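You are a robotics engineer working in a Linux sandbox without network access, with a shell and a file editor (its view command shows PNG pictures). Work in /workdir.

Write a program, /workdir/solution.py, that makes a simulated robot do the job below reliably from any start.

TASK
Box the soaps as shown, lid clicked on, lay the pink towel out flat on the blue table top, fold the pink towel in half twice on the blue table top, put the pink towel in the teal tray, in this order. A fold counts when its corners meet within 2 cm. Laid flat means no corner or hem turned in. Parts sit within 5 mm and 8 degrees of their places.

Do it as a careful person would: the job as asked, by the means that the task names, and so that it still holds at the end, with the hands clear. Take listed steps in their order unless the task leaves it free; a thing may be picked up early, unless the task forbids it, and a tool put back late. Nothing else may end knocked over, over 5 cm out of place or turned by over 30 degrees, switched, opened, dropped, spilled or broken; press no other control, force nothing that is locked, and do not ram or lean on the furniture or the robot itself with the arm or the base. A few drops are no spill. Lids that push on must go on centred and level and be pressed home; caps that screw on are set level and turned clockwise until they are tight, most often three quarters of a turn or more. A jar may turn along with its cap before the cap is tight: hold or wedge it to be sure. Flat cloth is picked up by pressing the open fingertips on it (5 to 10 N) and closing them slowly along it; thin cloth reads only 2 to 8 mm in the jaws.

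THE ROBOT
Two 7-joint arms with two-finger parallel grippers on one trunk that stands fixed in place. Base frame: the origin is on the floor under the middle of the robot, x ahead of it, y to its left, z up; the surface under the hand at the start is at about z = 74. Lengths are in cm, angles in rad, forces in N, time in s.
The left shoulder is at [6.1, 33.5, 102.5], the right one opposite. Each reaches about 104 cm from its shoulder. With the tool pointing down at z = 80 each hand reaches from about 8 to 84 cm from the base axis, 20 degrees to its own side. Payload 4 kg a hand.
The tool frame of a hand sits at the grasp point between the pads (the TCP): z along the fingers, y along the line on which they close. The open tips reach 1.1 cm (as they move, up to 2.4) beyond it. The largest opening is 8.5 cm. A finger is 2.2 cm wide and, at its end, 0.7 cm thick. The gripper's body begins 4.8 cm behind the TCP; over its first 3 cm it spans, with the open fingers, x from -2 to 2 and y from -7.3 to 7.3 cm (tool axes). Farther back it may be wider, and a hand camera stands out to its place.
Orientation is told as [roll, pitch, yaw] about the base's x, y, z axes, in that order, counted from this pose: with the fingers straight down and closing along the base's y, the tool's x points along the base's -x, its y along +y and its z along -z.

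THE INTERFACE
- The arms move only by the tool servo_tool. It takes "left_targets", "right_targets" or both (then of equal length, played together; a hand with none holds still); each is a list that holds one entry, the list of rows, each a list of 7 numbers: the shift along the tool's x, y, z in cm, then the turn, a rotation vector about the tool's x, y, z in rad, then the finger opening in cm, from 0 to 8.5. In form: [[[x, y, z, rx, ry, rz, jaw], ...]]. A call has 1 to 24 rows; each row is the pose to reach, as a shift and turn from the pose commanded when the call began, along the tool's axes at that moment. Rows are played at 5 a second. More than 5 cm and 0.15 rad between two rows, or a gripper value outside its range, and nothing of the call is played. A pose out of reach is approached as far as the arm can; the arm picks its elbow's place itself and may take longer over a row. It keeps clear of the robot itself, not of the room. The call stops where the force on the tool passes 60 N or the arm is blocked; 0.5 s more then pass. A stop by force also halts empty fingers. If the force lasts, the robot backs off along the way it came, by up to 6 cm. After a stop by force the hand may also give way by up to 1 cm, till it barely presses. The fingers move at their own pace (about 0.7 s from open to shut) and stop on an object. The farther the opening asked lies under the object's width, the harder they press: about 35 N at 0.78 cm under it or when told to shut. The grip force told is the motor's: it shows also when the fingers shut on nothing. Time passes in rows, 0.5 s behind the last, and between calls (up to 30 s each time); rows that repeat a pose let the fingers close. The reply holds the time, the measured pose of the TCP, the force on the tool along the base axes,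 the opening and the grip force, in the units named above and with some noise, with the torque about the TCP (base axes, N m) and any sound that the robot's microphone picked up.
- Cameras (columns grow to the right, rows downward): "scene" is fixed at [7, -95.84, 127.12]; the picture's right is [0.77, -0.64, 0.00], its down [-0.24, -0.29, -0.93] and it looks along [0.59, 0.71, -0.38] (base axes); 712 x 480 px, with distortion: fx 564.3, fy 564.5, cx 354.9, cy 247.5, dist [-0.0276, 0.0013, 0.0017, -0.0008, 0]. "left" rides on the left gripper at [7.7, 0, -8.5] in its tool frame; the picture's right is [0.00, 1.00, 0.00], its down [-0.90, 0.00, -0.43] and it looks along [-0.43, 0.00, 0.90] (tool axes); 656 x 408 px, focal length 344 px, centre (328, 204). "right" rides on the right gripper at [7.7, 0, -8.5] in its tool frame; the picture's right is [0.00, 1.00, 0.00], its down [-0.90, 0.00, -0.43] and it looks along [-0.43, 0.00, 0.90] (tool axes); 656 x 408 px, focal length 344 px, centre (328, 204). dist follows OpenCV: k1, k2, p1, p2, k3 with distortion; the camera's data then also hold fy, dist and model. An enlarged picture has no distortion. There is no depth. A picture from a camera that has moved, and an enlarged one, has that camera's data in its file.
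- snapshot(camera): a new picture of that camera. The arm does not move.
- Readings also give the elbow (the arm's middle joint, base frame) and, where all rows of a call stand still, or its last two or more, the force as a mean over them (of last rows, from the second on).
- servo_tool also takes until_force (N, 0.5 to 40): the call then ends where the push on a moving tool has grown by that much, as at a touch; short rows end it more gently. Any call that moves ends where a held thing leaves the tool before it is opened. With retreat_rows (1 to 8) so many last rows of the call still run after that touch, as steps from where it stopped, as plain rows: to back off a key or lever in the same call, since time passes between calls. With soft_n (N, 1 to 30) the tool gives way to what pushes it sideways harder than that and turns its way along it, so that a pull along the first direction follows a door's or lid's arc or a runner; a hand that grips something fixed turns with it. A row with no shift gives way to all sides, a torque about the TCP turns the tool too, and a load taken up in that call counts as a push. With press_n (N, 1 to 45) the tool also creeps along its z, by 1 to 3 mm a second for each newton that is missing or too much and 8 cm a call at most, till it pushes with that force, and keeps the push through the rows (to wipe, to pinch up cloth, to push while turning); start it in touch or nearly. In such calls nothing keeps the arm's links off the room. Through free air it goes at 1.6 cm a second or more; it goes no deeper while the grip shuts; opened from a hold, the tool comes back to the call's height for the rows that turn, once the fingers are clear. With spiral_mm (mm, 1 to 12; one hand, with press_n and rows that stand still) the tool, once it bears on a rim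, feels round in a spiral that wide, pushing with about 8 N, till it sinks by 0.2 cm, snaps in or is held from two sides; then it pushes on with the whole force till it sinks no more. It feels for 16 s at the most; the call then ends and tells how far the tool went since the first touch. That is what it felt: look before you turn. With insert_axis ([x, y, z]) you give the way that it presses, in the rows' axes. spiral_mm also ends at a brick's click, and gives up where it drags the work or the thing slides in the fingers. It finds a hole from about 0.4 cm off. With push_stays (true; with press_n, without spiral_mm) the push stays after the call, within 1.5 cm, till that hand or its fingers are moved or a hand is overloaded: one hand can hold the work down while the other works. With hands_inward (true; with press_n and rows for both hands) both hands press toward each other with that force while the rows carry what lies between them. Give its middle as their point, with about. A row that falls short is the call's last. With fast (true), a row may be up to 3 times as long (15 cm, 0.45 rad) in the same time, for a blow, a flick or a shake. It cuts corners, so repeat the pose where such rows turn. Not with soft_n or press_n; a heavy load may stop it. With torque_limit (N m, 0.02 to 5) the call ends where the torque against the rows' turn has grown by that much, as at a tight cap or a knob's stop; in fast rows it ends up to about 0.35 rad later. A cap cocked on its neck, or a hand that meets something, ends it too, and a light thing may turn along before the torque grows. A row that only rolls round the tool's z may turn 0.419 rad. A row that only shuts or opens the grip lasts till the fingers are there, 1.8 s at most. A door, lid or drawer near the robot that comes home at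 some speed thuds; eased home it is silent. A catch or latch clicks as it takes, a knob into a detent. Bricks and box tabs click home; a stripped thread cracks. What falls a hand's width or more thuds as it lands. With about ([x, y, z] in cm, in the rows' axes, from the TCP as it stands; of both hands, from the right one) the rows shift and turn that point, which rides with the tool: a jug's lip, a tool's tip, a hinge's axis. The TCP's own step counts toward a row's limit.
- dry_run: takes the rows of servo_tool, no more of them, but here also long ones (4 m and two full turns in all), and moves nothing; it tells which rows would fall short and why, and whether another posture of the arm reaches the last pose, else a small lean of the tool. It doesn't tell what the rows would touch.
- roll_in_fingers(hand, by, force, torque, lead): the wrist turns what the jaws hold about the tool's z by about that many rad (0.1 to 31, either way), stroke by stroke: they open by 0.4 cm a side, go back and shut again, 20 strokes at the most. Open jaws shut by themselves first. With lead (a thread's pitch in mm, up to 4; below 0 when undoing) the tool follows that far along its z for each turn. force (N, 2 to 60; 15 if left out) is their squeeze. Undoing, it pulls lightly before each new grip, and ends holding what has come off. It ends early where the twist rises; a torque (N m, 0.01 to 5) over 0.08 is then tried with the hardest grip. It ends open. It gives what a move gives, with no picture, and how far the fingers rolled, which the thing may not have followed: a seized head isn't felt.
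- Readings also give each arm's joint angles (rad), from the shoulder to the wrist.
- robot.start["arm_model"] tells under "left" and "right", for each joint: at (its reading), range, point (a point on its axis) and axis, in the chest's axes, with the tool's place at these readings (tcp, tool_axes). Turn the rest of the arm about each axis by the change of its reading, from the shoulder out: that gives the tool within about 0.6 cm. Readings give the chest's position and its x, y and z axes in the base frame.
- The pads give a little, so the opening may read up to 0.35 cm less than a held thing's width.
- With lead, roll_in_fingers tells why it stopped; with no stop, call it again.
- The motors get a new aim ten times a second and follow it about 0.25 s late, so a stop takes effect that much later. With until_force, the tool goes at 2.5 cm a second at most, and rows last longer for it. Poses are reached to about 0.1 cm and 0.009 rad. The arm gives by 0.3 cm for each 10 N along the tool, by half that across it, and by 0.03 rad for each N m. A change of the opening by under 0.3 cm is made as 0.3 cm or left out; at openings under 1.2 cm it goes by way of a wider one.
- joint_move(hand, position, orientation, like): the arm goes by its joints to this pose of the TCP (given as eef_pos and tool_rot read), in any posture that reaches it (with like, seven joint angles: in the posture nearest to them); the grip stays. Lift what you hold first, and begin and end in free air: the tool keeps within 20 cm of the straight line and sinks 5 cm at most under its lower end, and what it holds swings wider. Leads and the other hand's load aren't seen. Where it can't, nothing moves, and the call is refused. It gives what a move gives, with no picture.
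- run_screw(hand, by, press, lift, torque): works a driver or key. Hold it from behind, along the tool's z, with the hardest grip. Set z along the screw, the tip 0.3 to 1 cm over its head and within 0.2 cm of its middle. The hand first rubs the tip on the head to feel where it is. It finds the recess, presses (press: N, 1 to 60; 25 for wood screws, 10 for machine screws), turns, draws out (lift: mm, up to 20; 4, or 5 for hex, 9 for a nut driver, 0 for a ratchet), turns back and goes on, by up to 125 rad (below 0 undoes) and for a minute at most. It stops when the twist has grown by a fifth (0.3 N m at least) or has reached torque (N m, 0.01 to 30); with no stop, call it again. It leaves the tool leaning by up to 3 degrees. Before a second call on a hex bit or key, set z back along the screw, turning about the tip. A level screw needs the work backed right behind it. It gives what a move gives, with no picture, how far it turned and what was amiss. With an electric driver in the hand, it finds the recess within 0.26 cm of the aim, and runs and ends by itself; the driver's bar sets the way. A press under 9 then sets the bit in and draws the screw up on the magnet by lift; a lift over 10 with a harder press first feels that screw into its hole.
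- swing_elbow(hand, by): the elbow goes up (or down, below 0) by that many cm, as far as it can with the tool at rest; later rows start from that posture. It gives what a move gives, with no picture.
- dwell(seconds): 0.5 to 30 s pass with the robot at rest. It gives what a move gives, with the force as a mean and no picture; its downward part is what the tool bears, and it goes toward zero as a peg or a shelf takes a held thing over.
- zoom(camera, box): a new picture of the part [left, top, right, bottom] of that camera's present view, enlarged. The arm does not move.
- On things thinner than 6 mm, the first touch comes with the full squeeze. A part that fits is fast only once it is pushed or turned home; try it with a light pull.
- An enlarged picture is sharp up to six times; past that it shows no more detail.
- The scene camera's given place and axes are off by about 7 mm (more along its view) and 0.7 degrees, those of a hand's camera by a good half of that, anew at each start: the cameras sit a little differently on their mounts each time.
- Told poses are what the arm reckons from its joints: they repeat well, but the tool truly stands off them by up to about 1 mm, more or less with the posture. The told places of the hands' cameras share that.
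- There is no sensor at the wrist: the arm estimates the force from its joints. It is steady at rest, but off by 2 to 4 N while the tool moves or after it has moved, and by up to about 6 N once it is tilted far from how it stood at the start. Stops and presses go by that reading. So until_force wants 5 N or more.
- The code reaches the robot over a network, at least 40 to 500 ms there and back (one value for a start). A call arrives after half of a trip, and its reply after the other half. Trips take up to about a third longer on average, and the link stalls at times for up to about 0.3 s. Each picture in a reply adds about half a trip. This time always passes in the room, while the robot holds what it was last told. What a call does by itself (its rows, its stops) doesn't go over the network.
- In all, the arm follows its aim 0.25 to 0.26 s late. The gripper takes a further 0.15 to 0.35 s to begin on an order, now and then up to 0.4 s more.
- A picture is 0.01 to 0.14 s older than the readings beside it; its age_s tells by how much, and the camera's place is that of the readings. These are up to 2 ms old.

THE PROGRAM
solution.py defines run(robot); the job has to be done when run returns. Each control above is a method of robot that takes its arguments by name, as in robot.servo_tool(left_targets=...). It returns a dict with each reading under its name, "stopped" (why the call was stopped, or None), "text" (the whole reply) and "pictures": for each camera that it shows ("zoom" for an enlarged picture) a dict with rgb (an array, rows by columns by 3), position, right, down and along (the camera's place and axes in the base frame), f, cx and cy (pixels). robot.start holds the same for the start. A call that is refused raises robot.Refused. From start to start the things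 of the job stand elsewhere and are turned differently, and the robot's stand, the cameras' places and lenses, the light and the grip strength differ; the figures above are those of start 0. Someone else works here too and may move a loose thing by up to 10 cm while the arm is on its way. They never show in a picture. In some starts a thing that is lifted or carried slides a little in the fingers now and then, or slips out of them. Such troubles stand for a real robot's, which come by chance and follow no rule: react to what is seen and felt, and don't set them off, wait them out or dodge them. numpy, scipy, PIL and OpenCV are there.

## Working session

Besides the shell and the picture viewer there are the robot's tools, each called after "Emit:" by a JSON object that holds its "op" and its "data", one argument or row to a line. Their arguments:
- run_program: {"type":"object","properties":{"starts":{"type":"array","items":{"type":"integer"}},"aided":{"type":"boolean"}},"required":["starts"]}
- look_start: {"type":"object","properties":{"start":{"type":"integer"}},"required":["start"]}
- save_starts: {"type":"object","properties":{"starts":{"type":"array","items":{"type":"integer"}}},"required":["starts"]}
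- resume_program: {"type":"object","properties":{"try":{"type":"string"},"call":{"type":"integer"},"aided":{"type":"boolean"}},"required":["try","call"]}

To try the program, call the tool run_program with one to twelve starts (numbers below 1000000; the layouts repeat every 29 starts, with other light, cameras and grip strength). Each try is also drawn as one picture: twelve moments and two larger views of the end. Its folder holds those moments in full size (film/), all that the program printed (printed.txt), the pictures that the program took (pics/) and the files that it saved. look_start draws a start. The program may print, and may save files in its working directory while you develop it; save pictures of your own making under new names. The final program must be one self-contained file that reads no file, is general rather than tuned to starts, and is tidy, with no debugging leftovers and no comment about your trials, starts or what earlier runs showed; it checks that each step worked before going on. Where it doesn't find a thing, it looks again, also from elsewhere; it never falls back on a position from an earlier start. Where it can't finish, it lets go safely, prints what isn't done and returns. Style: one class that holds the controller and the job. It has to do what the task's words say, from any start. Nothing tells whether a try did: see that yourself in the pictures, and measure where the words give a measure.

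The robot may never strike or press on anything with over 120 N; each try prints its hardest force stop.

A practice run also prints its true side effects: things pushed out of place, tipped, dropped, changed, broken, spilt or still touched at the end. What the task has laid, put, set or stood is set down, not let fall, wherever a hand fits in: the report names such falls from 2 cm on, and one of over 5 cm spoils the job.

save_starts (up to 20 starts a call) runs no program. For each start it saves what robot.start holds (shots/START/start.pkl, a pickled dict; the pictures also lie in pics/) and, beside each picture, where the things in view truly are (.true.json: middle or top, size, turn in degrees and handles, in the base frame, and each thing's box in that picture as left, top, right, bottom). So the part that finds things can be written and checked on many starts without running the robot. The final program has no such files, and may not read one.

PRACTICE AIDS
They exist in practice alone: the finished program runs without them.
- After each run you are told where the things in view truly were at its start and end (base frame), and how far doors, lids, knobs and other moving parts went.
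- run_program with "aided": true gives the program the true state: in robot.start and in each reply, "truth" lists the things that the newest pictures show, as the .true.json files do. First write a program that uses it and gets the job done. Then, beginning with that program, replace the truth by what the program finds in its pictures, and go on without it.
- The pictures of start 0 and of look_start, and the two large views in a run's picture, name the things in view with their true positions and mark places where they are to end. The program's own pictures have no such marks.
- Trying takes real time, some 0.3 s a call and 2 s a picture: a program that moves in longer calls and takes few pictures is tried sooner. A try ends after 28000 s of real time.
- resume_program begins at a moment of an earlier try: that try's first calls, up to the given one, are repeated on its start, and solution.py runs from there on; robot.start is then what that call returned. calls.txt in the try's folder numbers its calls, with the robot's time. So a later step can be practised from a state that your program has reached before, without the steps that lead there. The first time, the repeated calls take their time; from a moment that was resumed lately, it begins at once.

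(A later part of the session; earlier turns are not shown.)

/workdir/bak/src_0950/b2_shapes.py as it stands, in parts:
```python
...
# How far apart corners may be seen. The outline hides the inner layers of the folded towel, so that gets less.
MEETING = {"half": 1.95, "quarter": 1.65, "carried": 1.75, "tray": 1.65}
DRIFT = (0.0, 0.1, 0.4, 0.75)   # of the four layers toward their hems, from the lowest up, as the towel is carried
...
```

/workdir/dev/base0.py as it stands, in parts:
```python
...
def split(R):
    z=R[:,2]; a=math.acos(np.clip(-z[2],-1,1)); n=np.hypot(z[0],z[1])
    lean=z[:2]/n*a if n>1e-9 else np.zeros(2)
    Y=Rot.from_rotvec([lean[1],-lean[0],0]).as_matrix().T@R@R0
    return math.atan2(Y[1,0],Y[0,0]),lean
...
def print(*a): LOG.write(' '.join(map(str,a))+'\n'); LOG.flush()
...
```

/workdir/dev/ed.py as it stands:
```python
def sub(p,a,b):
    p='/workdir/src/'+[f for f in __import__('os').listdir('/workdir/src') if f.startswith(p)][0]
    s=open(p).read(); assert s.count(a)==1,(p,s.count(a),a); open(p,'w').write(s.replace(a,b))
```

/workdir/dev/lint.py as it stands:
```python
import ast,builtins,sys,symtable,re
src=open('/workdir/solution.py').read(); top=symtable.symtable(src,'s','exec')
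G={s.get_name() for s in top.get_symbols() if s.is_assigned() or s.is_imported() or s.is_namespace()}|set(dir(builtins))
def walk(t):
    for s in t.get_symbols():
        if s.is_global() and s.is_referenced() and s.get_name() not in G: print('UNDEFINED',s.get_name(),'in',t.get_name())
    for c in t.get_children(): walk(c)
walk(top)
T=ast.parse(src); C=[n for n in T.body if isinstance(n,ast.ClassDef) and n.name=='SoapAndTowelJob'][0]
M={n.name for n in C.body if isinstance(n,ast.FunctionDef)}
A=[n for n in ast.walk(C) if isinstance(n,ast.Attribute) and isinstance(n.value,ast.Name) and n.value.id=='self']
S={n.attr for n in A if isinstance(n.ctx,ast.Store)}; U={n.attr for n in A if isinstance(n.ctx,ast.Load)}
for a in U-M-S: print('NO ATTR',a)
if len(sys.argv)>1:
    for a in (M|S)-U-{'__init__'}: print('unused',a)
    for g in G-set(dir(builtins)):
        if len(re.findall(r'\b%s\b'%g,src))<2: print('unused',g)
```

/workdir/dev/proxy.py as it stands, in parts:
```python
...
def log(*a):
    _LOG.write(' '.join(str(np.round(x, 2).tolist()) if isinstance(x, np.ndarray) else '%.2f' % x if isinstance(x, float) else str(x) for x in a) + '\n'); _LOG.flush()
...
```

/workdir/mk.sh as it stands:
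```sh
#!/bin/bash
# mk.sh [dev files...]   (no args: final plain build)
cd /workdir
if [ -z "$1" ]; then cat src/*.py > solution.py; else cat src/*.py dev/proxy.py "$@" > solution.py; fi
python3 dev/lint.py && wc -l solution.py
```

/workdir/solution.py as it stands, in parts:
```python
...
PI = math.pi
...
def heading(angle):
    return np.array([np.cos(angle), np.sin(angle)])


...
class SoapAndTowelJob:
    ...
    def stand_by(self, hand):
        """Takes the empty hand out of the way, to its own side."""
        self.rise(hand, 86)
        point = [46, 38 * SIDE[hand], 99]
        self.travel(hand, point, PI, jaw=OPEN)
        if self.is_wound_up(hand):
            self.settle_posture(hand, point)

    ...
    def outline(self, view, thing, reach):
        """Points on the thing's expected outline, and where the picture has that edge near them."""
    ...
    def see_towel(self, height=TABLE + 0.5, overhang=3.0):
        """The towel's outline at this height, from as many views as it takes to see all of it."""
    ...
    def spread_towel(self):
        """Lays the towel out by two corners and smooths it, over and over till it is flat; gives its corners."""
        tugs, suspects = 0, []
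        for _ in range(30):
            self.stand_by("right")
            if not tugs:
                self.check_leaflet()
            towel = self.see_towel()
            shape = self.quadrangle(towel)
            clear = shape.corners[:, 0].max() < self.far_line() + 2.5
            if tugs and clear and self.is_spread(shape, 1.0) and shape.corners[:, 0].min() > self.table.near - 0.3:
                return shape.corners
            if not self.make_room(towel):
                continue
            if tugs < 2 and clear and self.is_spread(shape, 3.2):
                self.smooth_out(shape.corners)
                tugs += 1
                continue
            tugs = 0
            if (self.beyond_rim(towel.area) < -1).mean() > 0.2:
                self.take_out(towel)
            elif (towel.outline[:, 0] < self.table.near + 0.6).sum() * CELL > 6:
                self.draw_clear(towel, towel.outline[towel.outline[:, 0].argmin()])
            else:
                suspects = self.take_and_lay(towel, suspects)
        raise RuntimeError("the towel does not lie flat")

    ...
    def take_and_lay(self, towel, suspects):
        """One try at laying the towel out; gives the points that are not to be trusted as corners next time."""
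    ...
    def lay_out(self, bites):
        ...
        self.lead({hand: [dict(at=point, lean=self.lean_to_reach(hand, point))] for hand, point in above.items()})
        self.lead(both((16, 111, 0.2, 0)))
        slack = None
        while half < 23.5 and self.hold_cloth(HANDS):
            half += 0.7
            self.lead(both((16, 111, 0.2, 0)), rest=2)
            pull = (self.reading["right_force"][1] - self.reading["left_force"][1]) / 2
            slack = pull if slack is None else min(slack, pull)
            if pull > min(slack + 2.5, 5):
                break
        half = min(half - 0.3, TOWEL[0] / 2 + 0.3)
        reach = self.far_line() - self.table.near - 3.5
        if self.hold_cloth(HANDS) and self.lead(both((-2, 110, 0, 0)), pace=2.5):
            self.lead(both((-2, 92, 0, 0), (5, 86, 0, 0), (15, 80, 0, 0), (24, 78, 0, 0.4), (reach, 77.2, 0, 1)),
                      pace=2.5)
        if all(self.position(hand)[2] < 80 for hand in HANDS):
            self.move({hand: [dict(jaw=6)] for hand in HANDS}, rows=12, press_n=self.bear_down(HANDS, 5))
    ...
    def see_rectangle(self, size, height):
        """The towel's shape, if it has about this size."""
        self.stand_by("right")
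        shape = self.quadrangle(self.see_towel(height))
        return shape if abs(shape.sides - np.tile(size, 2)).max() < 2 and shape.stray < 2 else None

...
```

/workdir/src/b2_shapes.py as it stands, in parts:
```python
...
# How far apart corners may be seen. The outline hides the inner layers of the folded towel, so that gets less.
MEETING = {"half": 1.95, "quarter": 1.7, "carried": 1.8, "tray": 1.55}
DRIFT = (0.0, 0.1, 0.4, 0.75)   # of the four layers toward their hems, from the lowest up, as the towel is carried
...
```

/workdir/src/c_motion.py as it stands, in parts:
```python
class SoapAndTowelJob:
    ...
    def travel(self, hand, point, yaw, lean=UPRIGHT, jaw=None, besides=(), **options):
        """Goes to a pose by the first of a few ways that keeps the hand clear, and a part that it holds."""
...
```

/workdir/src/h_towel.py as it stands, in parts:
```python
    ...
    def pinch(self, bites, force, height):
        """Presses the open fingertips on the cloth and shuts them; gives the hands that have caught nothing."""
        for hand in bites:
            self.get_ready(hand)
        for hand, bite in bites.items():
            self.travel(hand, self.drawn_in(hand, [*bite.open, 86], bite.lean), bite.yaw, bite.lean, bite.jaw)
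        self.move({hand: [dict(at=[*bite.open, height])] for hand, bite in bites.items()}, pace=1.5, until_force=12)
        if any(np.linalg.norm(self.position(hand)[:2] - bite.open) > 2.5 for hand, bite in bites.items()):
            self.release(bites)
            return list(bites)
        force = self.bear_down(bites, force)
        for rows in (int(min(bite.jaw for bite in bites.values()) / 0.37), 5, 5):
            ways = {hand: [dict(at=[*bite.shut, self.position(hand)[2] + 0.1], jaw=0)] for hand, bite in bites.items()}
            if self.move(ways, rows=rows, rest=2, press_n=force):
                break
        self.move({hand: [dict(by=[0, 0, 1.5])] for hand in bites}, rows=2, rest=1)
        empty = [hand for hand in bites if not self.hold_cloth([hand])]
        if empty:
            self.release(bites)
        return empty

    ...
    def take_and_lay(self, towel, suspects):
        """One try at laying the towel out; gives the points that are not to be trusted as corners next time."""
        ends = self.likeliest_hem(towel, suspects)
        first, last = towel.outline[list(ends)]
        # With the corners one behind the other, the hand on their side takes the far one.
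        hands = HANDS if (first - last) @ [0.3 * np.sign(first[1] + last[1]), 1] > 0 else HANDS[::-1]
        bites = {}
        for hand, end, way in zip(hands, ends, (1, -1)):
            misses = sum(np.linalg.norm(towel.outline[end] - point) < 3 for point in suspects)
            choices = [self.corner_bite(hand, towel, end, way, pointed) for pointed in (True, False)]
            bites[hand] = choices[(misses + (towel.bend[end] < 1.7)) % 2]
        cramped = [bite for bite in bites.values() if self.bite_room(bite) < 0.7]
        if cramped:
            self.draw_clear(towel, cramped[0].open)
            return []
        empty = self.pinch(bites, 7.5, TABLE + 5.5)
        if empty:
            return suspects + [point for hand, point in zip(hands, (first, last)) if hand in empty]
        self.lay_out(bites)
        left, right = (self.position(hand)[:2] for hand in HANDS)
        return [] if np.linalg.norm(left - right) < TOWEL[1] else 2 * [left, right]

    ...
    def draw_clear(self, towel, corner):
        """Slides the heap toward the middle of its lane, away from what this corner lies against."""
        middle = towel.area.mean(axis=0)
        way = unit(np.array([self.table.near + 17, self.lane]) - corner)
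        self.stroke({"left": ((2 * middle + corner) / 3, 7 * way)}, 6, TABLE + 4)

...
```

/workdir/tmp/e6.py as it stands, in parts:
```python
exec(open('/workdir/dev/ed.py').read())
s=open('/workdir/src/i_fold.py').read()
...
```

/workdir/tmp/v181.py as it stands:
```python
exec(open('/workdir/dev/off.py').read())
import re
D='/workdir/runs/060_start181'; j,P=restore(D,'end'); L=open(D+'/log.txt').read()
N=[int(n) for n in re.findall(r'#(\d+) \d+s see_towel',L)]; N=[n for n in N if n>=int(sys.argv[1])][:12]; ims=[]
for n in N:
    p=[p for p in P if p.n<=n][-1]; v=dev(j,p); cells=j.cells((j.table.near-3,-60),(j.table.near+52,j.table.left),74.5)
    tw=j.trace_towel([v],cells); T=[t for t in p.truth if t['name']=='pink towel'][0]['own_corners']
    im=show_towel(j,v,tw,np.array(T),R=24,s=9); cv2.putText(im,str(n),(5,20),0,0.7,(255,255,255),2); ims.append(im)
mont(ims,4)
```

```bash
cd /workdir; cut -c1-180 runs/061_start181/log.txt; sed -i "s#D='/workdir/runs/060_start181'#D=glob.glob('/workdir/runs/'+sys.argv[2]+'*')[0]#" tmp/v181.py; python3 tmp/v181.py 0 061
```

```text
#4 909s see_towel  -> towel 
      TRUE [[62.7,-9.3,75.1],[66.7,23.1,75.4],[38.4,25.3,74.5],[37.5,-9.0,77.8]] top 77.9 open 0.89
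IRON [64.9,-9.3] -0.79 6
   ! #9 {'left_still pressing with': '18'}
   ! #10 {'left_still pressing with': '18'}
   ! #11 {'left_still pressing with': '18'}
   ! #12 {'left_still pressing with': '18'}
   ! #13 {'left_still pressing with': '18'}
   ! #14 {'left_still pressing with': '18'}
   ! #15 {'left_still pressing with': '18'}
   ! #16 {'left_still pressing with': '18'}
   ! #17 {'left_still pressing with': '18'}
#23 949s see_towel  -> towel 
      TRUE [[62.6,-10.5,75.3],[68.0,20.1,75.4],[39.0,23.5,74.4],[40.1,-4.2,76.1]] top 76.7 open 0.82
IRON [65.0,-11.3] -1.57 10
   ! #28 {'left_still pressing with': '22'}
   ! #29 {'left_still pressing with': '22'}
   ! #30 {'left_still pressing with': '22'}
   ! #31 {'left_still pressing with': '22'}
   ! #32 {'left_still pressing with': '22'}
   ! #33 {'left_still pressing with': '22'}
   ! #34 {'left_still pressing with': '22'}
   ! #35 {'left_still pressing with': '22'}
#41 987s see_towel  -> towel 
      TRUE [[63.7,-12.0,75.7],[69.2,18.5,75.4],[40.3,23.3,74.5],[39.5,-4.4,76.2]] top 76.2 open 0.86
IRON [65.9,-13.0] -0.79 12
   ! #46 {'left_still pressing with': '24'}
   ! #47 {'left_still pressing with': '24'}
   ! #48 {'left_still pressing with': '24'}
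   ! #49 {'left_still pressing with': '24'}
   ! #50 {'left_still pressing with': '24'}
   ! #51 {'left_still pressing with': '24'}
   ! #52 {'left_still pressing with': '24'}
   ! #53 {'left_still pressing with': '24'}
#59 1026s see_towel  -> towel 
      TRUE [[64.2,-13.1,75.3],[69.9,17.1,75.4],[40.9,21.6,74.4],[41.9,-6.4,76.3]] top 76.9 open 0.82
IRON [66.2,-14.1] -1.57 18
   ! #64 {'left_still pressing with': '30'}
   ! #65 {'left_still pressing with': '30'}
   ! #66 {'left_still pressing with': '30'}
   ! #67 {'left_still pressing with': '30'}
   ! #68 {'left_still pressing with': '30'}
   ! #69 {'left_still pressing with': '30'}
   ! #70 {'left_still pressing with': '30'}
#76 1064s see_towel  -> towel 
      TRUE [[65.3,-14.5,75.7],[71.3,15.5,75.4],[42.6,21.3,74.5],[41.3,-6.6,76.3]] top 76.3 open 0.86
DUMP end call 76
END 10:56:00 1063.50 175 steps 1
```

View /workdir/tmp/m.png

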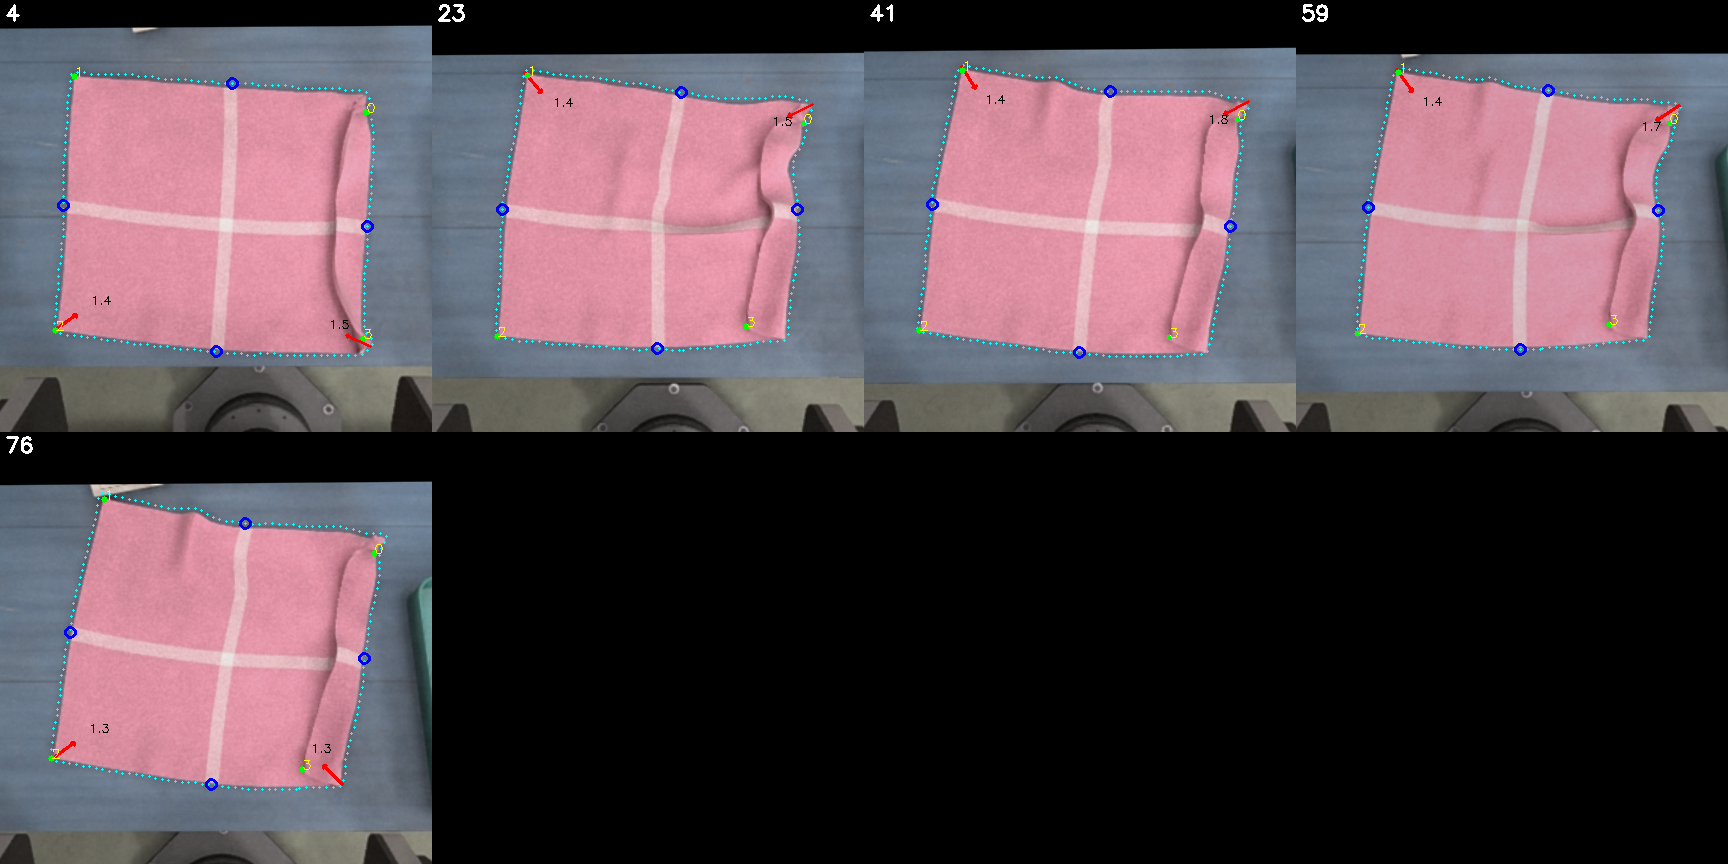

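```bash
cd /workdir; cat > dev/h_iron.py <<'E'
def HOOK(j,P,S):
    def fin():
        j.steps_done=1
        for k in range(3):
            t=j.see_towel()
            if k==0:
                ends=tuple(int(np.argmax(t.outline@heading(a))) for a in(-3*PI/4,-PI/4)); j.likeliest_hem=lambda *a:ends
            elif k==1: del j.likeliest_hem
            j.take_and_lay(t,[]); j.stand_by('right')
        j.see_towel()
    j.finish_towel=fin; j.clear_hands=lambda:None
E
./mk.sh dev/full.py dev/h_iron.py; sed -i 's/if pull > min(slack + 2.5, 5):/log("pull",J([half,pull]))\n            if pull > 25:/' solution.py
```

```text
1905 solution.py
```

Emit:
{"op": "resume_program", "data": {
  "try": "060_start181",
  "call": 431,
  "aided": true
}}

```text
start 181: the program ran to its end; ended at 987 s after 43 calls; force stops 0; side effects: none; picture: runs/062_start181/film.png
truly, at the start (base frame, cm): soap dish middle [58.5, 30.8, 75.1], turned -96.0 degrees; drain grid middle [48.9, 22.8, 75.4], turned -98.0 degrees; green soap middle [40.9, 37.2, 75.2], turned 11.0 degrees; green soap middle [39.8, 9.8, 75.2], turned -95.0 degrees; soap dish lid middle [81.4, 30.8, 75.4], turned -63.0 degrees; pink towel middle [53.1, -2.7, 76.0], its own corners [[62.4, -0.2, 74.4], [57.2, -12.0, 74.3], [58.2, -15.5, 75.3], [49.7, 8.7, 75.0]], 28% lying open; blue table top top [69.2, 2.0, 74.0], turned -90.0 degrees; towel tray top [50.3, -30.6, 74.4], turned -83.0 degrees; teal tray middle [50.3, -30.6, 75.7], turned -83.0 degrees
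truly, at the end (base frame, cm): soap dish middle [51.3, 36.4, 75.1], turned -180.0 degrees; soap dish lid middle [51.3, 36.4, 76.6], turned 0.0 degrees; pink towel middle [51.8, 5.4, 75.9], its own corners [[51.0, -0.1, 78.7], [45.4, 2.4, 74.3], [43.9, 9.6, 74.3], [64.2, 18.1, 74.5]], 27% lying open; blue table top top [69.2, 2.0, 74.0], turned -90.0 degrees; towel tray top [50.3, -30.6, 74.4], turned -83.0 degrees; teal tray middle [50.3, -30.6, 75.7], turned -83.0 degrees
Not done: lay the towel out flat; fold the towel in half twice; put the towel in the tray
```

```bash
cd /workdir; cut -c1-180 runs/062_start181/log.txt; python3 tmp/v181.py 0 062
```

```text
#4 909s see_towel  -> towel 
      TRUE [[62.7,-9.3,75.1],[66.7,23.1,75.4],[38.4,25.3,74.5],[37.5,-9.0,77.8]] top 77.9 open 0.89
#13 930s pinch  -> [] l [37.4,-6.9,77.6,3.5] w0.31 r [62.7,-7.7,77.9,3.3] w0.72
pull [13.7,9.3]
pull [14.4,18.8]
   ! #18 row 3 (right hand): the held thing left the tool; the comma
pull [15.1,0.5]
 #24 956s trail left -> None l [60.5,19.1,87.6,1.6] w4.01 r [45.9,-38.0,99.0,3.1] w8.52
#24 956s lay_out  -> None l [60.5,19.1,87.6,1.6] w4.01 r [45.9,-38.0,99.0,3.1] w8.52
#27 961s see_towel  -> towel 
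      TRUE [[51.0,-0.1,78.7],[45.4,2.4,74.3],[43.9,9.6,74.3],[64.2,18.1,74.5]] top 80.0 open 0.27
   ! #29 {'left hand out of reach, approached as far as': 'row 1 (row 1: the arm would meet the other arm; short by 3.3 cm and 0.087 rad)'}
   ! #30 {'left hand out of reach, approached as far as': 'row 1 (row 1: the arm would meet the other arm; short by 1.5 cm and 0.0 rad)'}
#32 971s pinch  -> [right,left] l [40.2,5.3,124.0,3.1] w4.13 r [44.0,-3.3,94.8,2.8] w4.20
#35 975s see_towel  -> towel 
      TRUE [[51.0,-0.1,78.7],[45.4,2.4,74.3],[43.9,9.6,74.3],[64.2,18.1,74.5]] top 80.0 open 0.27
   ! #37 {'left hand out of reach, approached as far as': 'row 1 (row 1: the arm would meet the other arm; short by 2.2 cm and 0.052 rad)'}
   ! #38 {'left hand out of reach, approached as far as': 'row 1 (row 1: the arm would meet the other arm; short by 1.3 cm and 0.0 rad)'}
#40 983s pinch  -> [right,left] l [40.4,6.2,123.1,3.2] w4.13 r [43.8,-3.0,94.8,2.8] w4.15
#43 987s see_towel  -> towel 
      TRUE [[51.0,-0.1,78.7],[45.4,2.4,74.3],[43.9,9.6,74.3],[64.2,18.1,74.5]] top 80.0 open 0.27
DUMP end call 43
END 10:58:21 987.10 78 steps 1
```

View /workdir/tmp/m.png

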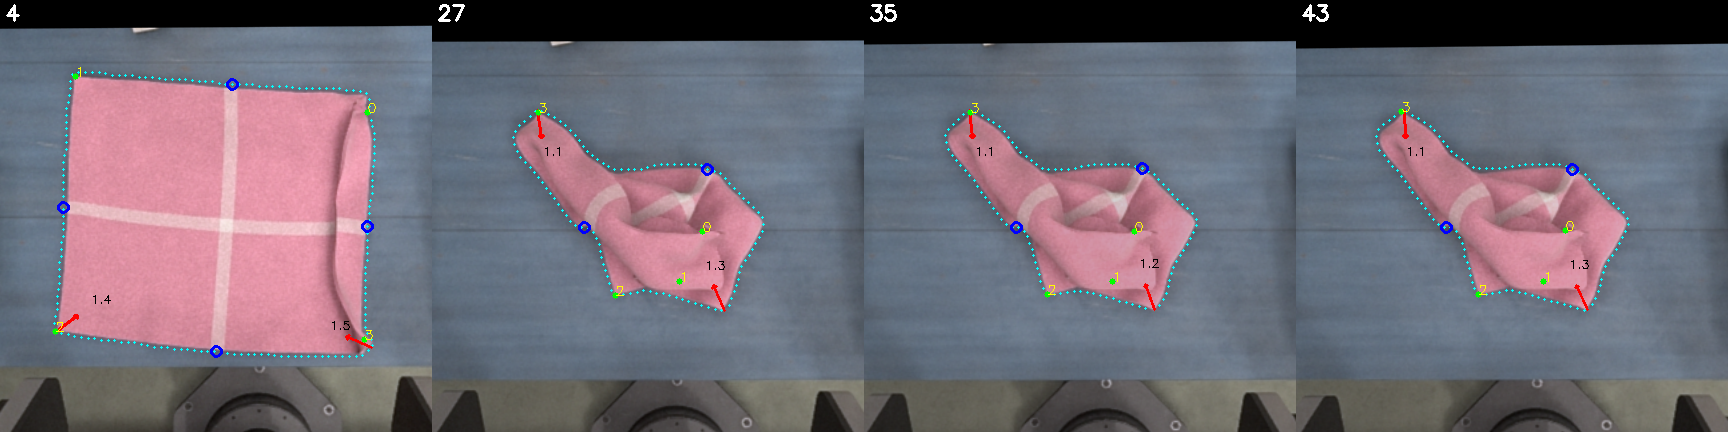

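```bash
cd /workdir; cat > dev/h_iron.py <<'E'
HARD=[0]
def HOOK(j,P,S):
    def fin():
        j.steps_done=1; t=j.see_towel()
        ends=tuple(int(np.argmax(t.outline@heading(a))) for a in(-3*PI/4,-PI/4)); j.likeliest_hem=lambda *a:ends
        HARD[0]=25; j.take_and_lay(t,[]); HARD[0]=0; del j.likeliest_hem
        j.spread_towel()
    j.finish_towel=fin; j.clear_hands=lambda:None
E
./mk.sh dev/full.py dev/h_iron.py; sed -i 's/if pull > min(slack + 2.5, 5):/if pull > max(HARD[0], min(slack + 2.5, 5)):/; s/for _ in range(30):/for _ in range(8):/' solution.py
```

```text
1902 solution.py
```

Emit:
{"op": "resume_program", "data": {
  "try": "060_start181",
  "call": 431,
  "aided": true
}}

```text
start 181: the program ran to its end; ended at 1351 s after 208 calls; force stops 0; side effects: none; picture: runs/063_start181/film.png
truly, at the start (base frame, cm): soap dish middle [58.5, 30.8, 75.1], turned -96.0 degrees; drain grid middle [48.9, 22.8, 75.4], turned -98.0 degrees; green soap middle [40.9, 37.2, 75.2], turned 11.0 degrees; green soap middle [39.8, 9.8, 75.2], turned -95.0 degrees; soap dish lid middle [81.4, 30.8, 75.4], turned -63.0 degrees; pink towel middle [53.1, -2.7, 76.0], its own corners [[62.4, -0.2, 74.4], [57.2, -12.0, 74.3], [58.2, -15.5, 75.3], [49.7, 8.7, 75.0]], 28% lying open; blue table top top [69.2, 2.0, 74.0], turned -90.0 degrees; towel tray top [50.3, -30.6, 74.4], turned -83.0 degrees; teal tray middle [50.3, -30.6, 75.7], turned -83.0 degrees
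truly, at the end (base frame, cm): soap dish middle [51.3, 36.4, 75.1], turned -180.0 degrees; soap dish lid middle [51.3, 36.4, 76.6], turned 0.0 degrees; pink towel middle [55.8, 5.4, 75.1], its own corners [[42.5, 12.5, 76.3], [48.4, -12.4, 74.9], [51.5, -0.7, 74.9], [66.0, 25.1, 74.7]], 58% lying open; blue table top top [69.2, 2.0, 74.0], turned -90.0 degrees; towel tray top [50.3, -30.6, 74.4], turned -83.0 degrees; teal tray middle [50.3, -30.6, 75.7], turned -83.0 degrees; leaflet middle [85.2, -2.2, 87.3], turned -80.0 degrees
Stopped: the towel does not lie flat
Not done: lay the towel out flat; fold the towel in half twice; put the towel in the tray
```

```bash
cd /workdir; cut -c1-180 runs/063_start181/log.txt; python3 tmp/v181.py 0 063
```

```text
#4 909s see_towel  -> towel 
      TRUE [[62.7,-9.3,75.1],[66.7,23.1,75.4],[38.4,25.3,74.5],[37.5,-9.0,77.8]] top 77.9 open 0.89
#13 933s pinch  -> [] l [37.3,-6.9,77.5,3.5] w0.31 r [62.7,-7.7,77.7,3.3] w0.72
   ! #18 row 3 (right hand): the held thing left the tool; the comma
 #24 960s trail left -> None l [60.2,19.3,87.6,1.6] w4.01 r [46.0,-38.0,99.0,3.1] w8.52
#24 960s lay_out  -> None l [60.2,19.3,87.6,1.6] w4.01 r [46.0,-38.0,99.0,3.1] w8.52
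#29 966s see_towel  -> towel 
      TRUE [[52.8,-2.6,78.2],[48.3,2.9,74.3],[51.3,5.6,74.3],[65.1,18.2,75.2]] top 79.4 open 0.37
#29 966s quadrangle towel -> {corners=[[34.9, 1.4], [53.3, -4.5], [65.9, 18.7], [57.4, 20.6]] gaps=[0.6, 1.2, 0.6, 0.2] stray=4.27 bends=[1.4, 1.3, 1.3, 0.5] sides=[19.4, 26.4, 8.7
#29 966s make_room towel -> True lane 5.2 near 34.2 far 67.8 
#38 990s pinch  -> [] l [63.2,17.0,77.6,2.8] w0.29 r [38.0,1.5,78.1,3.9] w0.43
#56 1034s lay_out  -> None l [64.1,24.3,84.4,4.7] w6.07 r [63.9,-13.7,84.8,4.7] w6.00
#63 1045s see_towel  -> towel 
      TRUE [[49.2,8.6,74.4],[53.4,-18.4,77.6],[51.7,-7.9,74.9],[65.5,25.5,74.7]] top 77.6 open 0.63
#63 1045s quadrangle towel -> {corners=[[48.5, 16.5], [53.5, -20.6], [66.1, -15.1], [65.9, 26.4]] gaps=[0.7, 0.8, 0.9, 0.8] stray=5.82 bends=[0.1, 1.0, 0.7, 1.3] sides=[37.5, 13.8,
#63 1045s make_room towel -> True lane 5.2 near 34.2 far 67.8 
#70 1062s draw_clear towel [53.0, -18.6] -> None 
#76 1069s see_towel  -> towel 
      TRUE [[48.6,9.6,74.4],[51.9,-13.6,75.2],[51.0,-0.8,75.5],[65.5,25.9,74.3]] top 78.0 open 0.56
#76 1069s quadrangle towel -> {corners=[[46.0, 14.6], [51.8, -14.0], [64.3, -9.9], [65.4, 26.6]] gaps=[1.1, 0.3, 0.4, 0.6] stray=3.41 bends=[0.5, 1.3, 0.9, 1.3] sides=[29.2, 13.1, 
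#76 1069s make_room towel -> True lane 5.2 near 34.2 far 67.8 
#85 1093s pinch  -> [] l [64.0,23.6,77.4,5.1] w0.36 r [62.4,-7.8,77.8,1.5] w0.48
#100 1124s lay_out  -> None l [64.2,24.3,84.5,4.7] w6.00 r [64.2,-13.9,85.1,1.6] w6.05
#107 1134s see_towel  -> towel 
      TRUE [[44.2,13.5,76.2],[52.1,-18.1,74.9],[52.2,-7.0,74.8],[65.8,26.2,76.3]] top 77.9 open 0.65
#107 1134s quadrangle towel -> {corners=[[49.1, 18.6], [51.9, -18.7], [65.6, -13.0], [67.0, 28.1]] gaps=[0.2, 0.4, 0.2, 1.1] stray=6.24 bends=[0.4, 1.4, 0.9, 1.5] sides=[37.4, 14.8
#107 1134s make_room towel -> True lane 5.2 near 34.2 far 67.8 
#115 1154s draw_clear towel [51.5, -16.8] -> None 
#121 1162s see_towel  -> towel 
      TRUE [[44.2,13.5,76.2],[50.5,-11.1,74.9],[51.6,0.5,74.9],[66.1,26.4,75.8]] top 78.6 open 0.54
#121 1162s quadrangle towel -> {corners=[[49.0, 18.8], [50.2, -11.5], [64.1, -8.2], [66.7, 28.1]] gaps=[0.2, 0.3, 0.2, 1.0] stray=6.04 bends=[0.4, 1.4, 1.1, 1.4] sides=[30.3, 14.3,
#121 1162s make_room towel -> True lane 5.2 near 34.2 far 67.8 
#130 1186s pinch  -> [] l [64.4,25.4,77.5,4.7] w0.29 r [62.6,-5.9,78.0,1.5] w0.36
#147 1218s lay_out  -> None l [64.1,24.2,84.3,4.7] w6.00 r [64.2,-13.8,84.9,1.6] w5.95
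#154 1228s see_towel  -> towel 
      TRUE [[42.9,11.3,76.3],[51.2,-19.0,77.1],[52.2,-8.8,74.8],[66.6,24.0,74.8]] top 77.5 open 0.68
#154 1228s quadrangle towel -> {corners=[[42.7, 11.3], [51.2, -20.7], [64.8, -16.2], [67.0, 24.7]] gaps=[0.0, 0.4, 0.3, 0.6] stray=2.29 bends=[1.0, 1.2, 0.9, 1.3] sides=[33.1, 14.3
#154 1228s make_room towel -> True lane 5.2 near 34.2 far 67.8 
#161 1245s draw_clear towel [50.7, -18.8] -> None 
#167 1253s see_towel  -> towel 
      TRUE [[42.9,11.3,76.3],[49.9,-13.8,74.9],[51.9,-1.5,74.9],[66.6,24.2,74.6]] top 78.5 open 0.58
#167 1253s quadrangle towel -> {corners=[[41.9, 10.6], [49.7, -14.2], [63.5, -10.8], [66.8, 24.8]] gaps=[0.3, 0.3, 0.7, 0.4] stray=2.61 bends=[1.0, 1.4, 1.0, 1.4] sides=[26.0, 14.2
#167 1253s make_room towel -> True lane 5.2 near 34.2 far 67.8 
#176 1278s pinch  -> [] l [65.1,22.2,77.5,5.0] w0.29 r [62.1,-8.4,78.0,1.4] w0.29
#193 1321s lay_out  -> None l [64.2,24.2,83.9,4.7] w6.05 r [64.2,-13.8,84.2,1.6] w6.07
#200 1332s see_towel  -> towel 
      TRUE [[42.5,12.5,76.3],[49.7,-19.3,74.9],[51.3,-8.0,74.8],[65.9,25.0,75.3]] top 77.5 open 0.69
#200 1332s quadrangle towel -> {corners=[[41.5, 11.6], [49.6, -20.0], [63.8, -15.0], [66.3, 25.7]] gaps=[0.1, 0.3, 0.2, 0.4] stray=2.78 bends=[1.1, 1.4, 0.9, 1.5] sides=[32.7, 15.1
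#200 1332s make_room towel -> True lane 5.2 near 34.2 far 67.8 
#208 1351s draw_clear towel [49.0, -18.1] -> None 
DUMP end call 208
END 11:10:10 1351.20 665 steps 1
```

View /workdir/tmp/m.png

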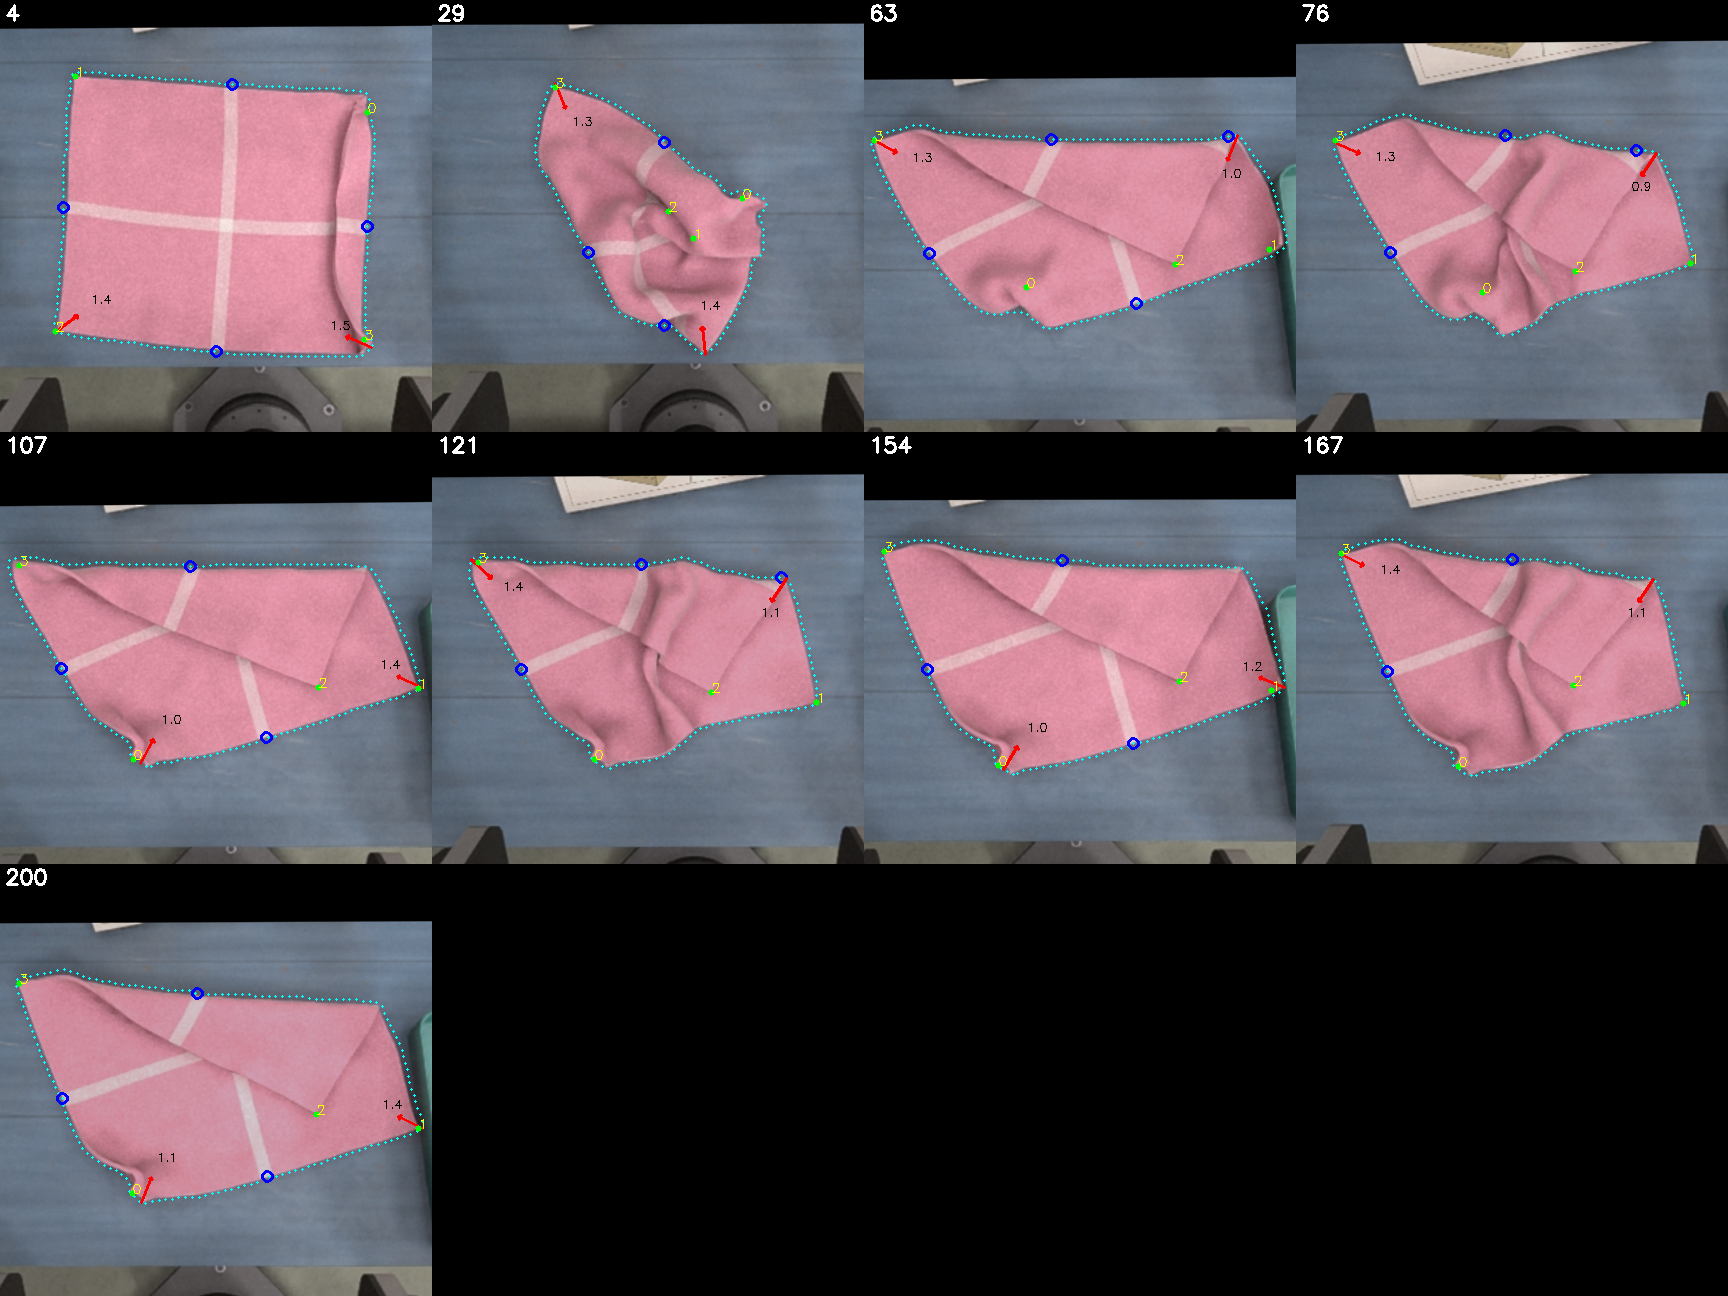

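```bash
cd /workdir; grep -c "meet the other arm" runs/05[3-9]*/log.txt runs/060*/log.txt | grep -v ":0"; grep -h -A3 "meet the other arm" runs/05[5-9]*/log.txt runs/060*/log.txt | cut -c1-170 | head -60; echo; for d in runs/05[5-9]* runs/060*; do python3 - $d <<'E'
import sys,re
L=open(sys.argv[1]+'/log.txt').read()
print(sys.argv[1][5:],[ (len(re.findall(r'lay_out ',s)),len(re.findall('draw_clear',s)),len(re.findall(r'pinch  -> \[[lr]',s))) for s in L.split('FLAT')[:-1]])
E
done
```

```text
runs/055_start67/log.txt:5
runs/059_start122/log.txt:2
runs/059_start123/log.txt:5
runs/060_start152/log.txt:4
   ! #260 {'right hand out of reach, approached as far a': 'row 13 (row 13: the arm would meet the other arm; short by 3.9 cm and 0.087 rad)'}
   ! #261 {'left hand out of reach, approached as far as': 'row 1 (row 1: the arm would meet the other arm; short by 2.7 cm and 0.087 rad)'}
   ! #262 {'left hand out of reach, approached as far as': 'row 1 (row 1: the arm would meet the other arm; short by 1.5 cm and 0.0 rad)'}
   ! #264 {'the right wrist leant on something, up to 6 ': ''}
   ! #265 {'the right wrist leant on something, up to 9 ': ''}
   ! #266 {'the right wrist leant on something, up to 15': ''}
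--
   ! #403 {'left hand out of reach, approached as far as': 'row 3 (row 3: the arm would meet the other arm; short by 2.5 cm and 0.017 rad)'}
   ! #404 {'left hand out of reach, approached as far as': 'row 1 (row 1: the arm would meet the other arm; short by 1.5 cm and 0.0 rad)'}
#415 842s lay_out  -> None l [59.4,19.4,84.7,1.6] w6.03 r [59.5,-8.9,85.3,1.6] w6.07
#424 857s see_towel  -> towel 
      TRUE [[27.2,-13.5,71.8],[61.1,-9.5,75.6],[60.5,18.6,74.3],[28.3,16.1,68.8]] top 75.7 open 0.89
--
   ! #914 {'left hand out of reach, approached as far as': 'row 1 (row 1: the arm would meet the other arm; short by 2.0 cm and 0.087 rad)'}
   ! #915 {'left hand out of reach, approached as far as': 'row 2 (row 2: the arm would meet the other arm; short by 1.1 cm and 0.0 rad)'}
#917 2162s pinch  -> [right,left] l [41.2,4.8,122.4,3.2] w3.90 r [46.1,-3.2,94.9,1.9] w3.97
#922 2170s see_towel  -> towel 
      TRUE [[57.4,17.3,74.3],[48.4,10.0,74.3],[43.7,0.4,74.3],[45.9,-4.2,78.6]] top 78.6 open 0.26
--
   ! #475 {'left hand out of reach, approached as far as': 'row 5 (row 5: the arm would meet the other arm; short by 3.6 cm and 0.017 rad)'}
   ! #477 {'left hand out of reach, approached as far as': 'row 1 (row 1: the arm would meet the other arm; short by 3.4 cm and 0.017 rad)'}
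   ! #479 {'left hand out of reach, approached as far as': 'row 1 (row 1: the arm would meet the other arm; short by 3.6 cm and 0.017 rad)'}
   ! #481 {'left hand out of reach, approached as far as': 'row 1 (row 1: the arm would meet the other arm; short by 3.6 cm and 0.017 rad)'}
   ! #483 {'left hand out of reach, approached as far as': 'row 1 (row 1: the arm would meet the other arm; short by 3.6 cm and 0.017 rad)'}
#484 1111s see_towel  -> towel 
      TRUE [[40.1,-23.7,75.3],[40.2,-23.5,76.0],[42.1,-23.2,76.8],[40.6,-24.0,74.7]] top 77.3 open 0.27
#484 1111s quadrangle towel -> {corners=[[41.2, -23.6], [40.6, -38.8], [59.5, -38.6], [59.6, -23.6]] gaps=[0.6, 0.6, 0.5, 0.7] stray=1.93 bends=[2.3, 1.3, 1.3, 1.3] sides
--
   ! #291 {'left hand out of reach, approached as far as': 'row 6 (row 6: the arm would meet the other arm; short by 3.2 cm and 0.017 rad)'}
#292 611s see_towel  -> towel 
      TRUE [[41.5,-23.7,76.9],[40.6,-24.1,74.7],[40.8,-23.9,75.3],[40.6,-24.2,75.8]] top 79.0 open 0.27
#292 611s quadrangle towel -> {corners=[[40.6, -24.1], [40.0, -36.9], [59.1, -39.2], [59.5, -23.9]] gaps=[0.3, 1.0, 0.3, 0.6] stray=1.89 bends=[1.4, 1.0, 1.1, 1.2] sides=
--
   ! #321 {'left hand out of reach, approached as far as': 'row 4 (row 4: the arm would meet the other arm; short by 0.3 cm and 0.0 rad)'}
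   ! #322 {'left hand out of reach, approached as far as': 'row 9 (row 9: the arm would meet the other arm; short by 0.9 cm and 0.0 rad)'}
   ! #324 {'left hand out of reach, approached as far as': 'row 2 (row 2: the arm would meet the other arm; short by 1.6 cm and 0.0 rad)'}
#324 691s pinch  -> [right,left] l [43.6,-5.1,93.2,3.2] w3.91 r [64.6,-3.3,86.3,3.0] w4.11
#329 699s see_towel  -> towel 
      TRUE [[57.1,-4.3,79.1],[48.1,-0.3,74.3],[46.6,-16.1,74.3],[47.7,-10.2,77.0]] top 79.2 open 0.27

055_start13 [(1, 1, 0), (2, 0, 0)]
055_start15 [(1, 1, 0), (4, 8, 0), (3, 2, 0)]
055_start30 [(2, 1, 0)]
055_start58 [(1, 0, 0), (2, 1, 1)]
055_start60 [(1, 0, 0)]
055_start61 [(1, 0, 0), (2, 0, 0)]
055_start63 [(1, 1, 0), (3, 0, 1)]
055_start65 [(1, 1, 0)]
055_start66 [(3, 0, 0), (2, 0, 0)]
055_start67 [(1, 0, 0), (4, 3, 3), (2, 2, 0)]
055_start68 [(1, 0, 0)]
055_start70 [(2, 0, 0), (2, 0, 1)]
056_start60 []
057_start61 []
058_start101 [(2, 1, 0), (2, 0, 0), (1, 0, 1)]
058_start87 [(1, 0, 0), (4, 4, 0)]
058_start88 [(1, 1, 0), (2, 0, 0)]
058_start89 [(1, 0, 0), (2, 0, 0)]
058_start90 [(3, 0, 0), (2, 0, 0)]
058_start91 [(1, 0, 0), (1, 0, 1), (5, 3, 0)]
058_start92 [(2, 1, 0), (1, 0, 1), (4, 1, 0)]
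058_start93 [(1, 0, 0), (2, 0, 1), (2, 0, 0)]
058_start94 [(1, 1, 0), (7, 7, 0), (2, 0, 0)]
058_start96 [(2, 0, 0), (6, 2, 0), (2, 0, 0)]
058_start97 [(1, 0, 0), (2, 0, 0), (2, 0, 0)]
058_start98 [(2, 0, 0), (2, 0, 0), (6, 3, 3)]
059_start120 [(1, 0, 0), (1, 0, 0), (1, 0, 0), (1, 0, 0), (2, 0, 0)]
059_start121 [(1, 1, 0), (1, 2, 0), (2, 0, 0), (2, 0, 0)]
059_start122 [(2, 0, 0), (5, 0, 0), (1, 0, 0), (3, 0, 1), (8, 0, 1), (3, 3, 0), (3, 0, 0), (5, 0, 0), (2, 0, 0), (1, 0, 0), (1, 0, 1), (4, 2, 2)]
059_start123 [(1, 1, 0), (2, 0, 0), (3, 0, 0), (3, 1, 0)]
059_start124 [(3, 1, 0), (1, 0, 1)]
059_start125 [(2, 0, 0)]
059_start126 [(1, 0, 0), (2, 0, 0)]
059_start127 [(2, 0, 0)]
059_start128 [(2, 0, 0), (1, 0, 1), (2, 0, 0)]
059_start129 [(1, 1, 0), (1, 0, 0)]
059_start130 [(1, 1, 0), (2, 0, 0)]
059_start131 [(1, 1, 0), (1, 0, 0)]
060_start145 [(1, 0, 0), (2, 1, 0)]
060_start146 [(2, 1, 0), (3, 0, 0)]
060_start147 [(1, 0, 0), (1, 0, 0)]
060_start148 [(1, 0, 0), (1, 0, 0)]
060_start149 [(1, 0, 0), (3, 0, 0)]
060_start150 [(1, 1, 0), (2, 1, 1)]
060_start152 [(1, 1, 0), (6, 4, 1)]
060_start154 [(2, 0, 0), (2, 0, 0)]
060_start155 [(1, 0, 0), (2, 0, 1)]
060_start176 [(1, 0, 0), (1, 0, 0)]
060_start178 [(1, 0, 0), (1, 0, 0)]
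060_start181 [(1, 1, 0)]
```

```bash
cd /workdir; cat > tmp/e1.py <<'E'
exec(open('/workdir/dev/ed.py').read())
sub('h_','''            self.draw_clear(towel, cramped[0].open)
            return []''','''            self.draw_clear(towel, cramped[0].open)
            return suspects''')
sub('h_','''        for hand, bite in bites.items():
            self.travel(hand, self.drawn_in''','''        for hand, bite in sorted(bites.items()):
            self.travel(hand, self.drawn_in''')
sub('b2','"tray": 1.55','"tray": 1.6')
E
python3 tmp/e1.py; grep -h -B3 "^UNF" runs/05[89]*/log.txt runs/060*/log.txt | cut -c1-260; grep -n "def sub" -A8 dev/ed.py
```

```text
#373 810s see_towel 75.60 -> towel 
      TRUE [[37.0,-12.0,74.9],[37.8,-12.9,75.6],[38.0,-12.1,77.0],[37.3,-11.7,74.3]] top 77.3 open 0.27
#373 810s quadrangle towel -> {corners=[[37.1, 6.5], [37.0, -13.1], [52.2, -12.8], [52.0, 4.4]] gaps=[0.5, 1.0, 0.5, 0.0] stray=1.26 bends=[1.3, 1.0, 1.3, 0.7] sides=[19.6, 15.2, 17.1, 15.0]} 
UNF shape
--
#1748 4205s see_towel 75.10 -> towel 
      TRUE [[38.1,-15.2,74.3],[38.5,22.5,74.3],[38.8,21.4,74.9],[37.7,-15.4,75.0]] top 75.8 open 0.52
#1748 4205s quadrangle towel -> {corners=[[38.3, -11.1], [39.0, -11.0], [46.0, 22.4], [38.7, 22.1]] gaps=[0.0, 0.0, 0.9, 0.3] stray=4.76 bends=[2.8, 2.8, 2.9, 1.3] sides=[0.7, 34.1, 7.3, 33.2]} 
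UNF shape
--
#2126 5135s see_towel 75.10 -> towel 
      TRUE [[38.5,-15.6,74.3],[38.3,22.0,74.3],[38.2,21.1,75.0],[37.9,-15.7,75.1]] top 75.7 open 0.51
#2126 5135s quadrangle towel -> {corners=[[38.3, 21.9], [38.3, -15.9], [49.7, -15.5], [51.0, 21.9]] gaps=[0.4, 0.5, 0.9, 0.3] stray=10.06 bends=[1.3, 1.4, 1.2, 1.4] sides=[37.7, 11.3, 37.4, 12.6]} 
UNF shape
--
#404 858s see_towel 75.60 -> towel 
      TRUE [[32.1,-11.9,74.9],[32.6,-13.4,75.5],[32.9,-12.6,76.3],[32.5,-12.0,74.3]] top 77.5 open 0.27
#404 858s quadrangle towel -> {corners=[[31.9, 6.1], [32.2, -13.6], [47.1, -13.2], [47.0, 4.0]] gaps=[0.7, 0.6, 0.4, 0.4] stray=1.11 bends=[1.3, 1.1, 1.4, 1.3] sides=[19.7, 14.9, 17.2, 15.2]} 
UNF shape
1:def sub(p,a,b):
2-    p='/workdir/src/'+[f for f in __import__('os').listdir('/workdir/src') if f.startswith(p)][0]
3-    s=open(p).read(); assert s.count(a)==1,(p,s.count(a),a); open(p,'w').write(s.replace(a,b))
```

```bash
cd /workdir; cat > tmp/e1.py <<'E'
exec(open('/workdir/dev/ed.py').read())
sub('i_','max() < 2 and shape.stray < 2 else','max() < 2.7 and shape.stray < 2 else')
sub('h_','''        for hand, bite in sorted(bites.items()):
''','''        # The left hand has been looking from over the middle, so it goes first.
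        for hand, bite in sorted(bites.items()):
''')
E
python3 tmp/e1.py; ./mk.sh; python3 -c "
import solution; print(solution.ATTEMPTS, solution.MEETING)"; grep -n "truth\|open(\|log(" solution.py | grep -v "np.log"; awk 'length>120' solution.py; cp solution.py bak/final_1115.py
```

```text
1797 solution.py
12 {'half': 1.95, 'quarter': 1.7, 'carried': 1.8, 'tray': 1.6}
195:# Hues (degrees) of log(red / green), log(blue / green), once the table top has TABLE_TINT.
```

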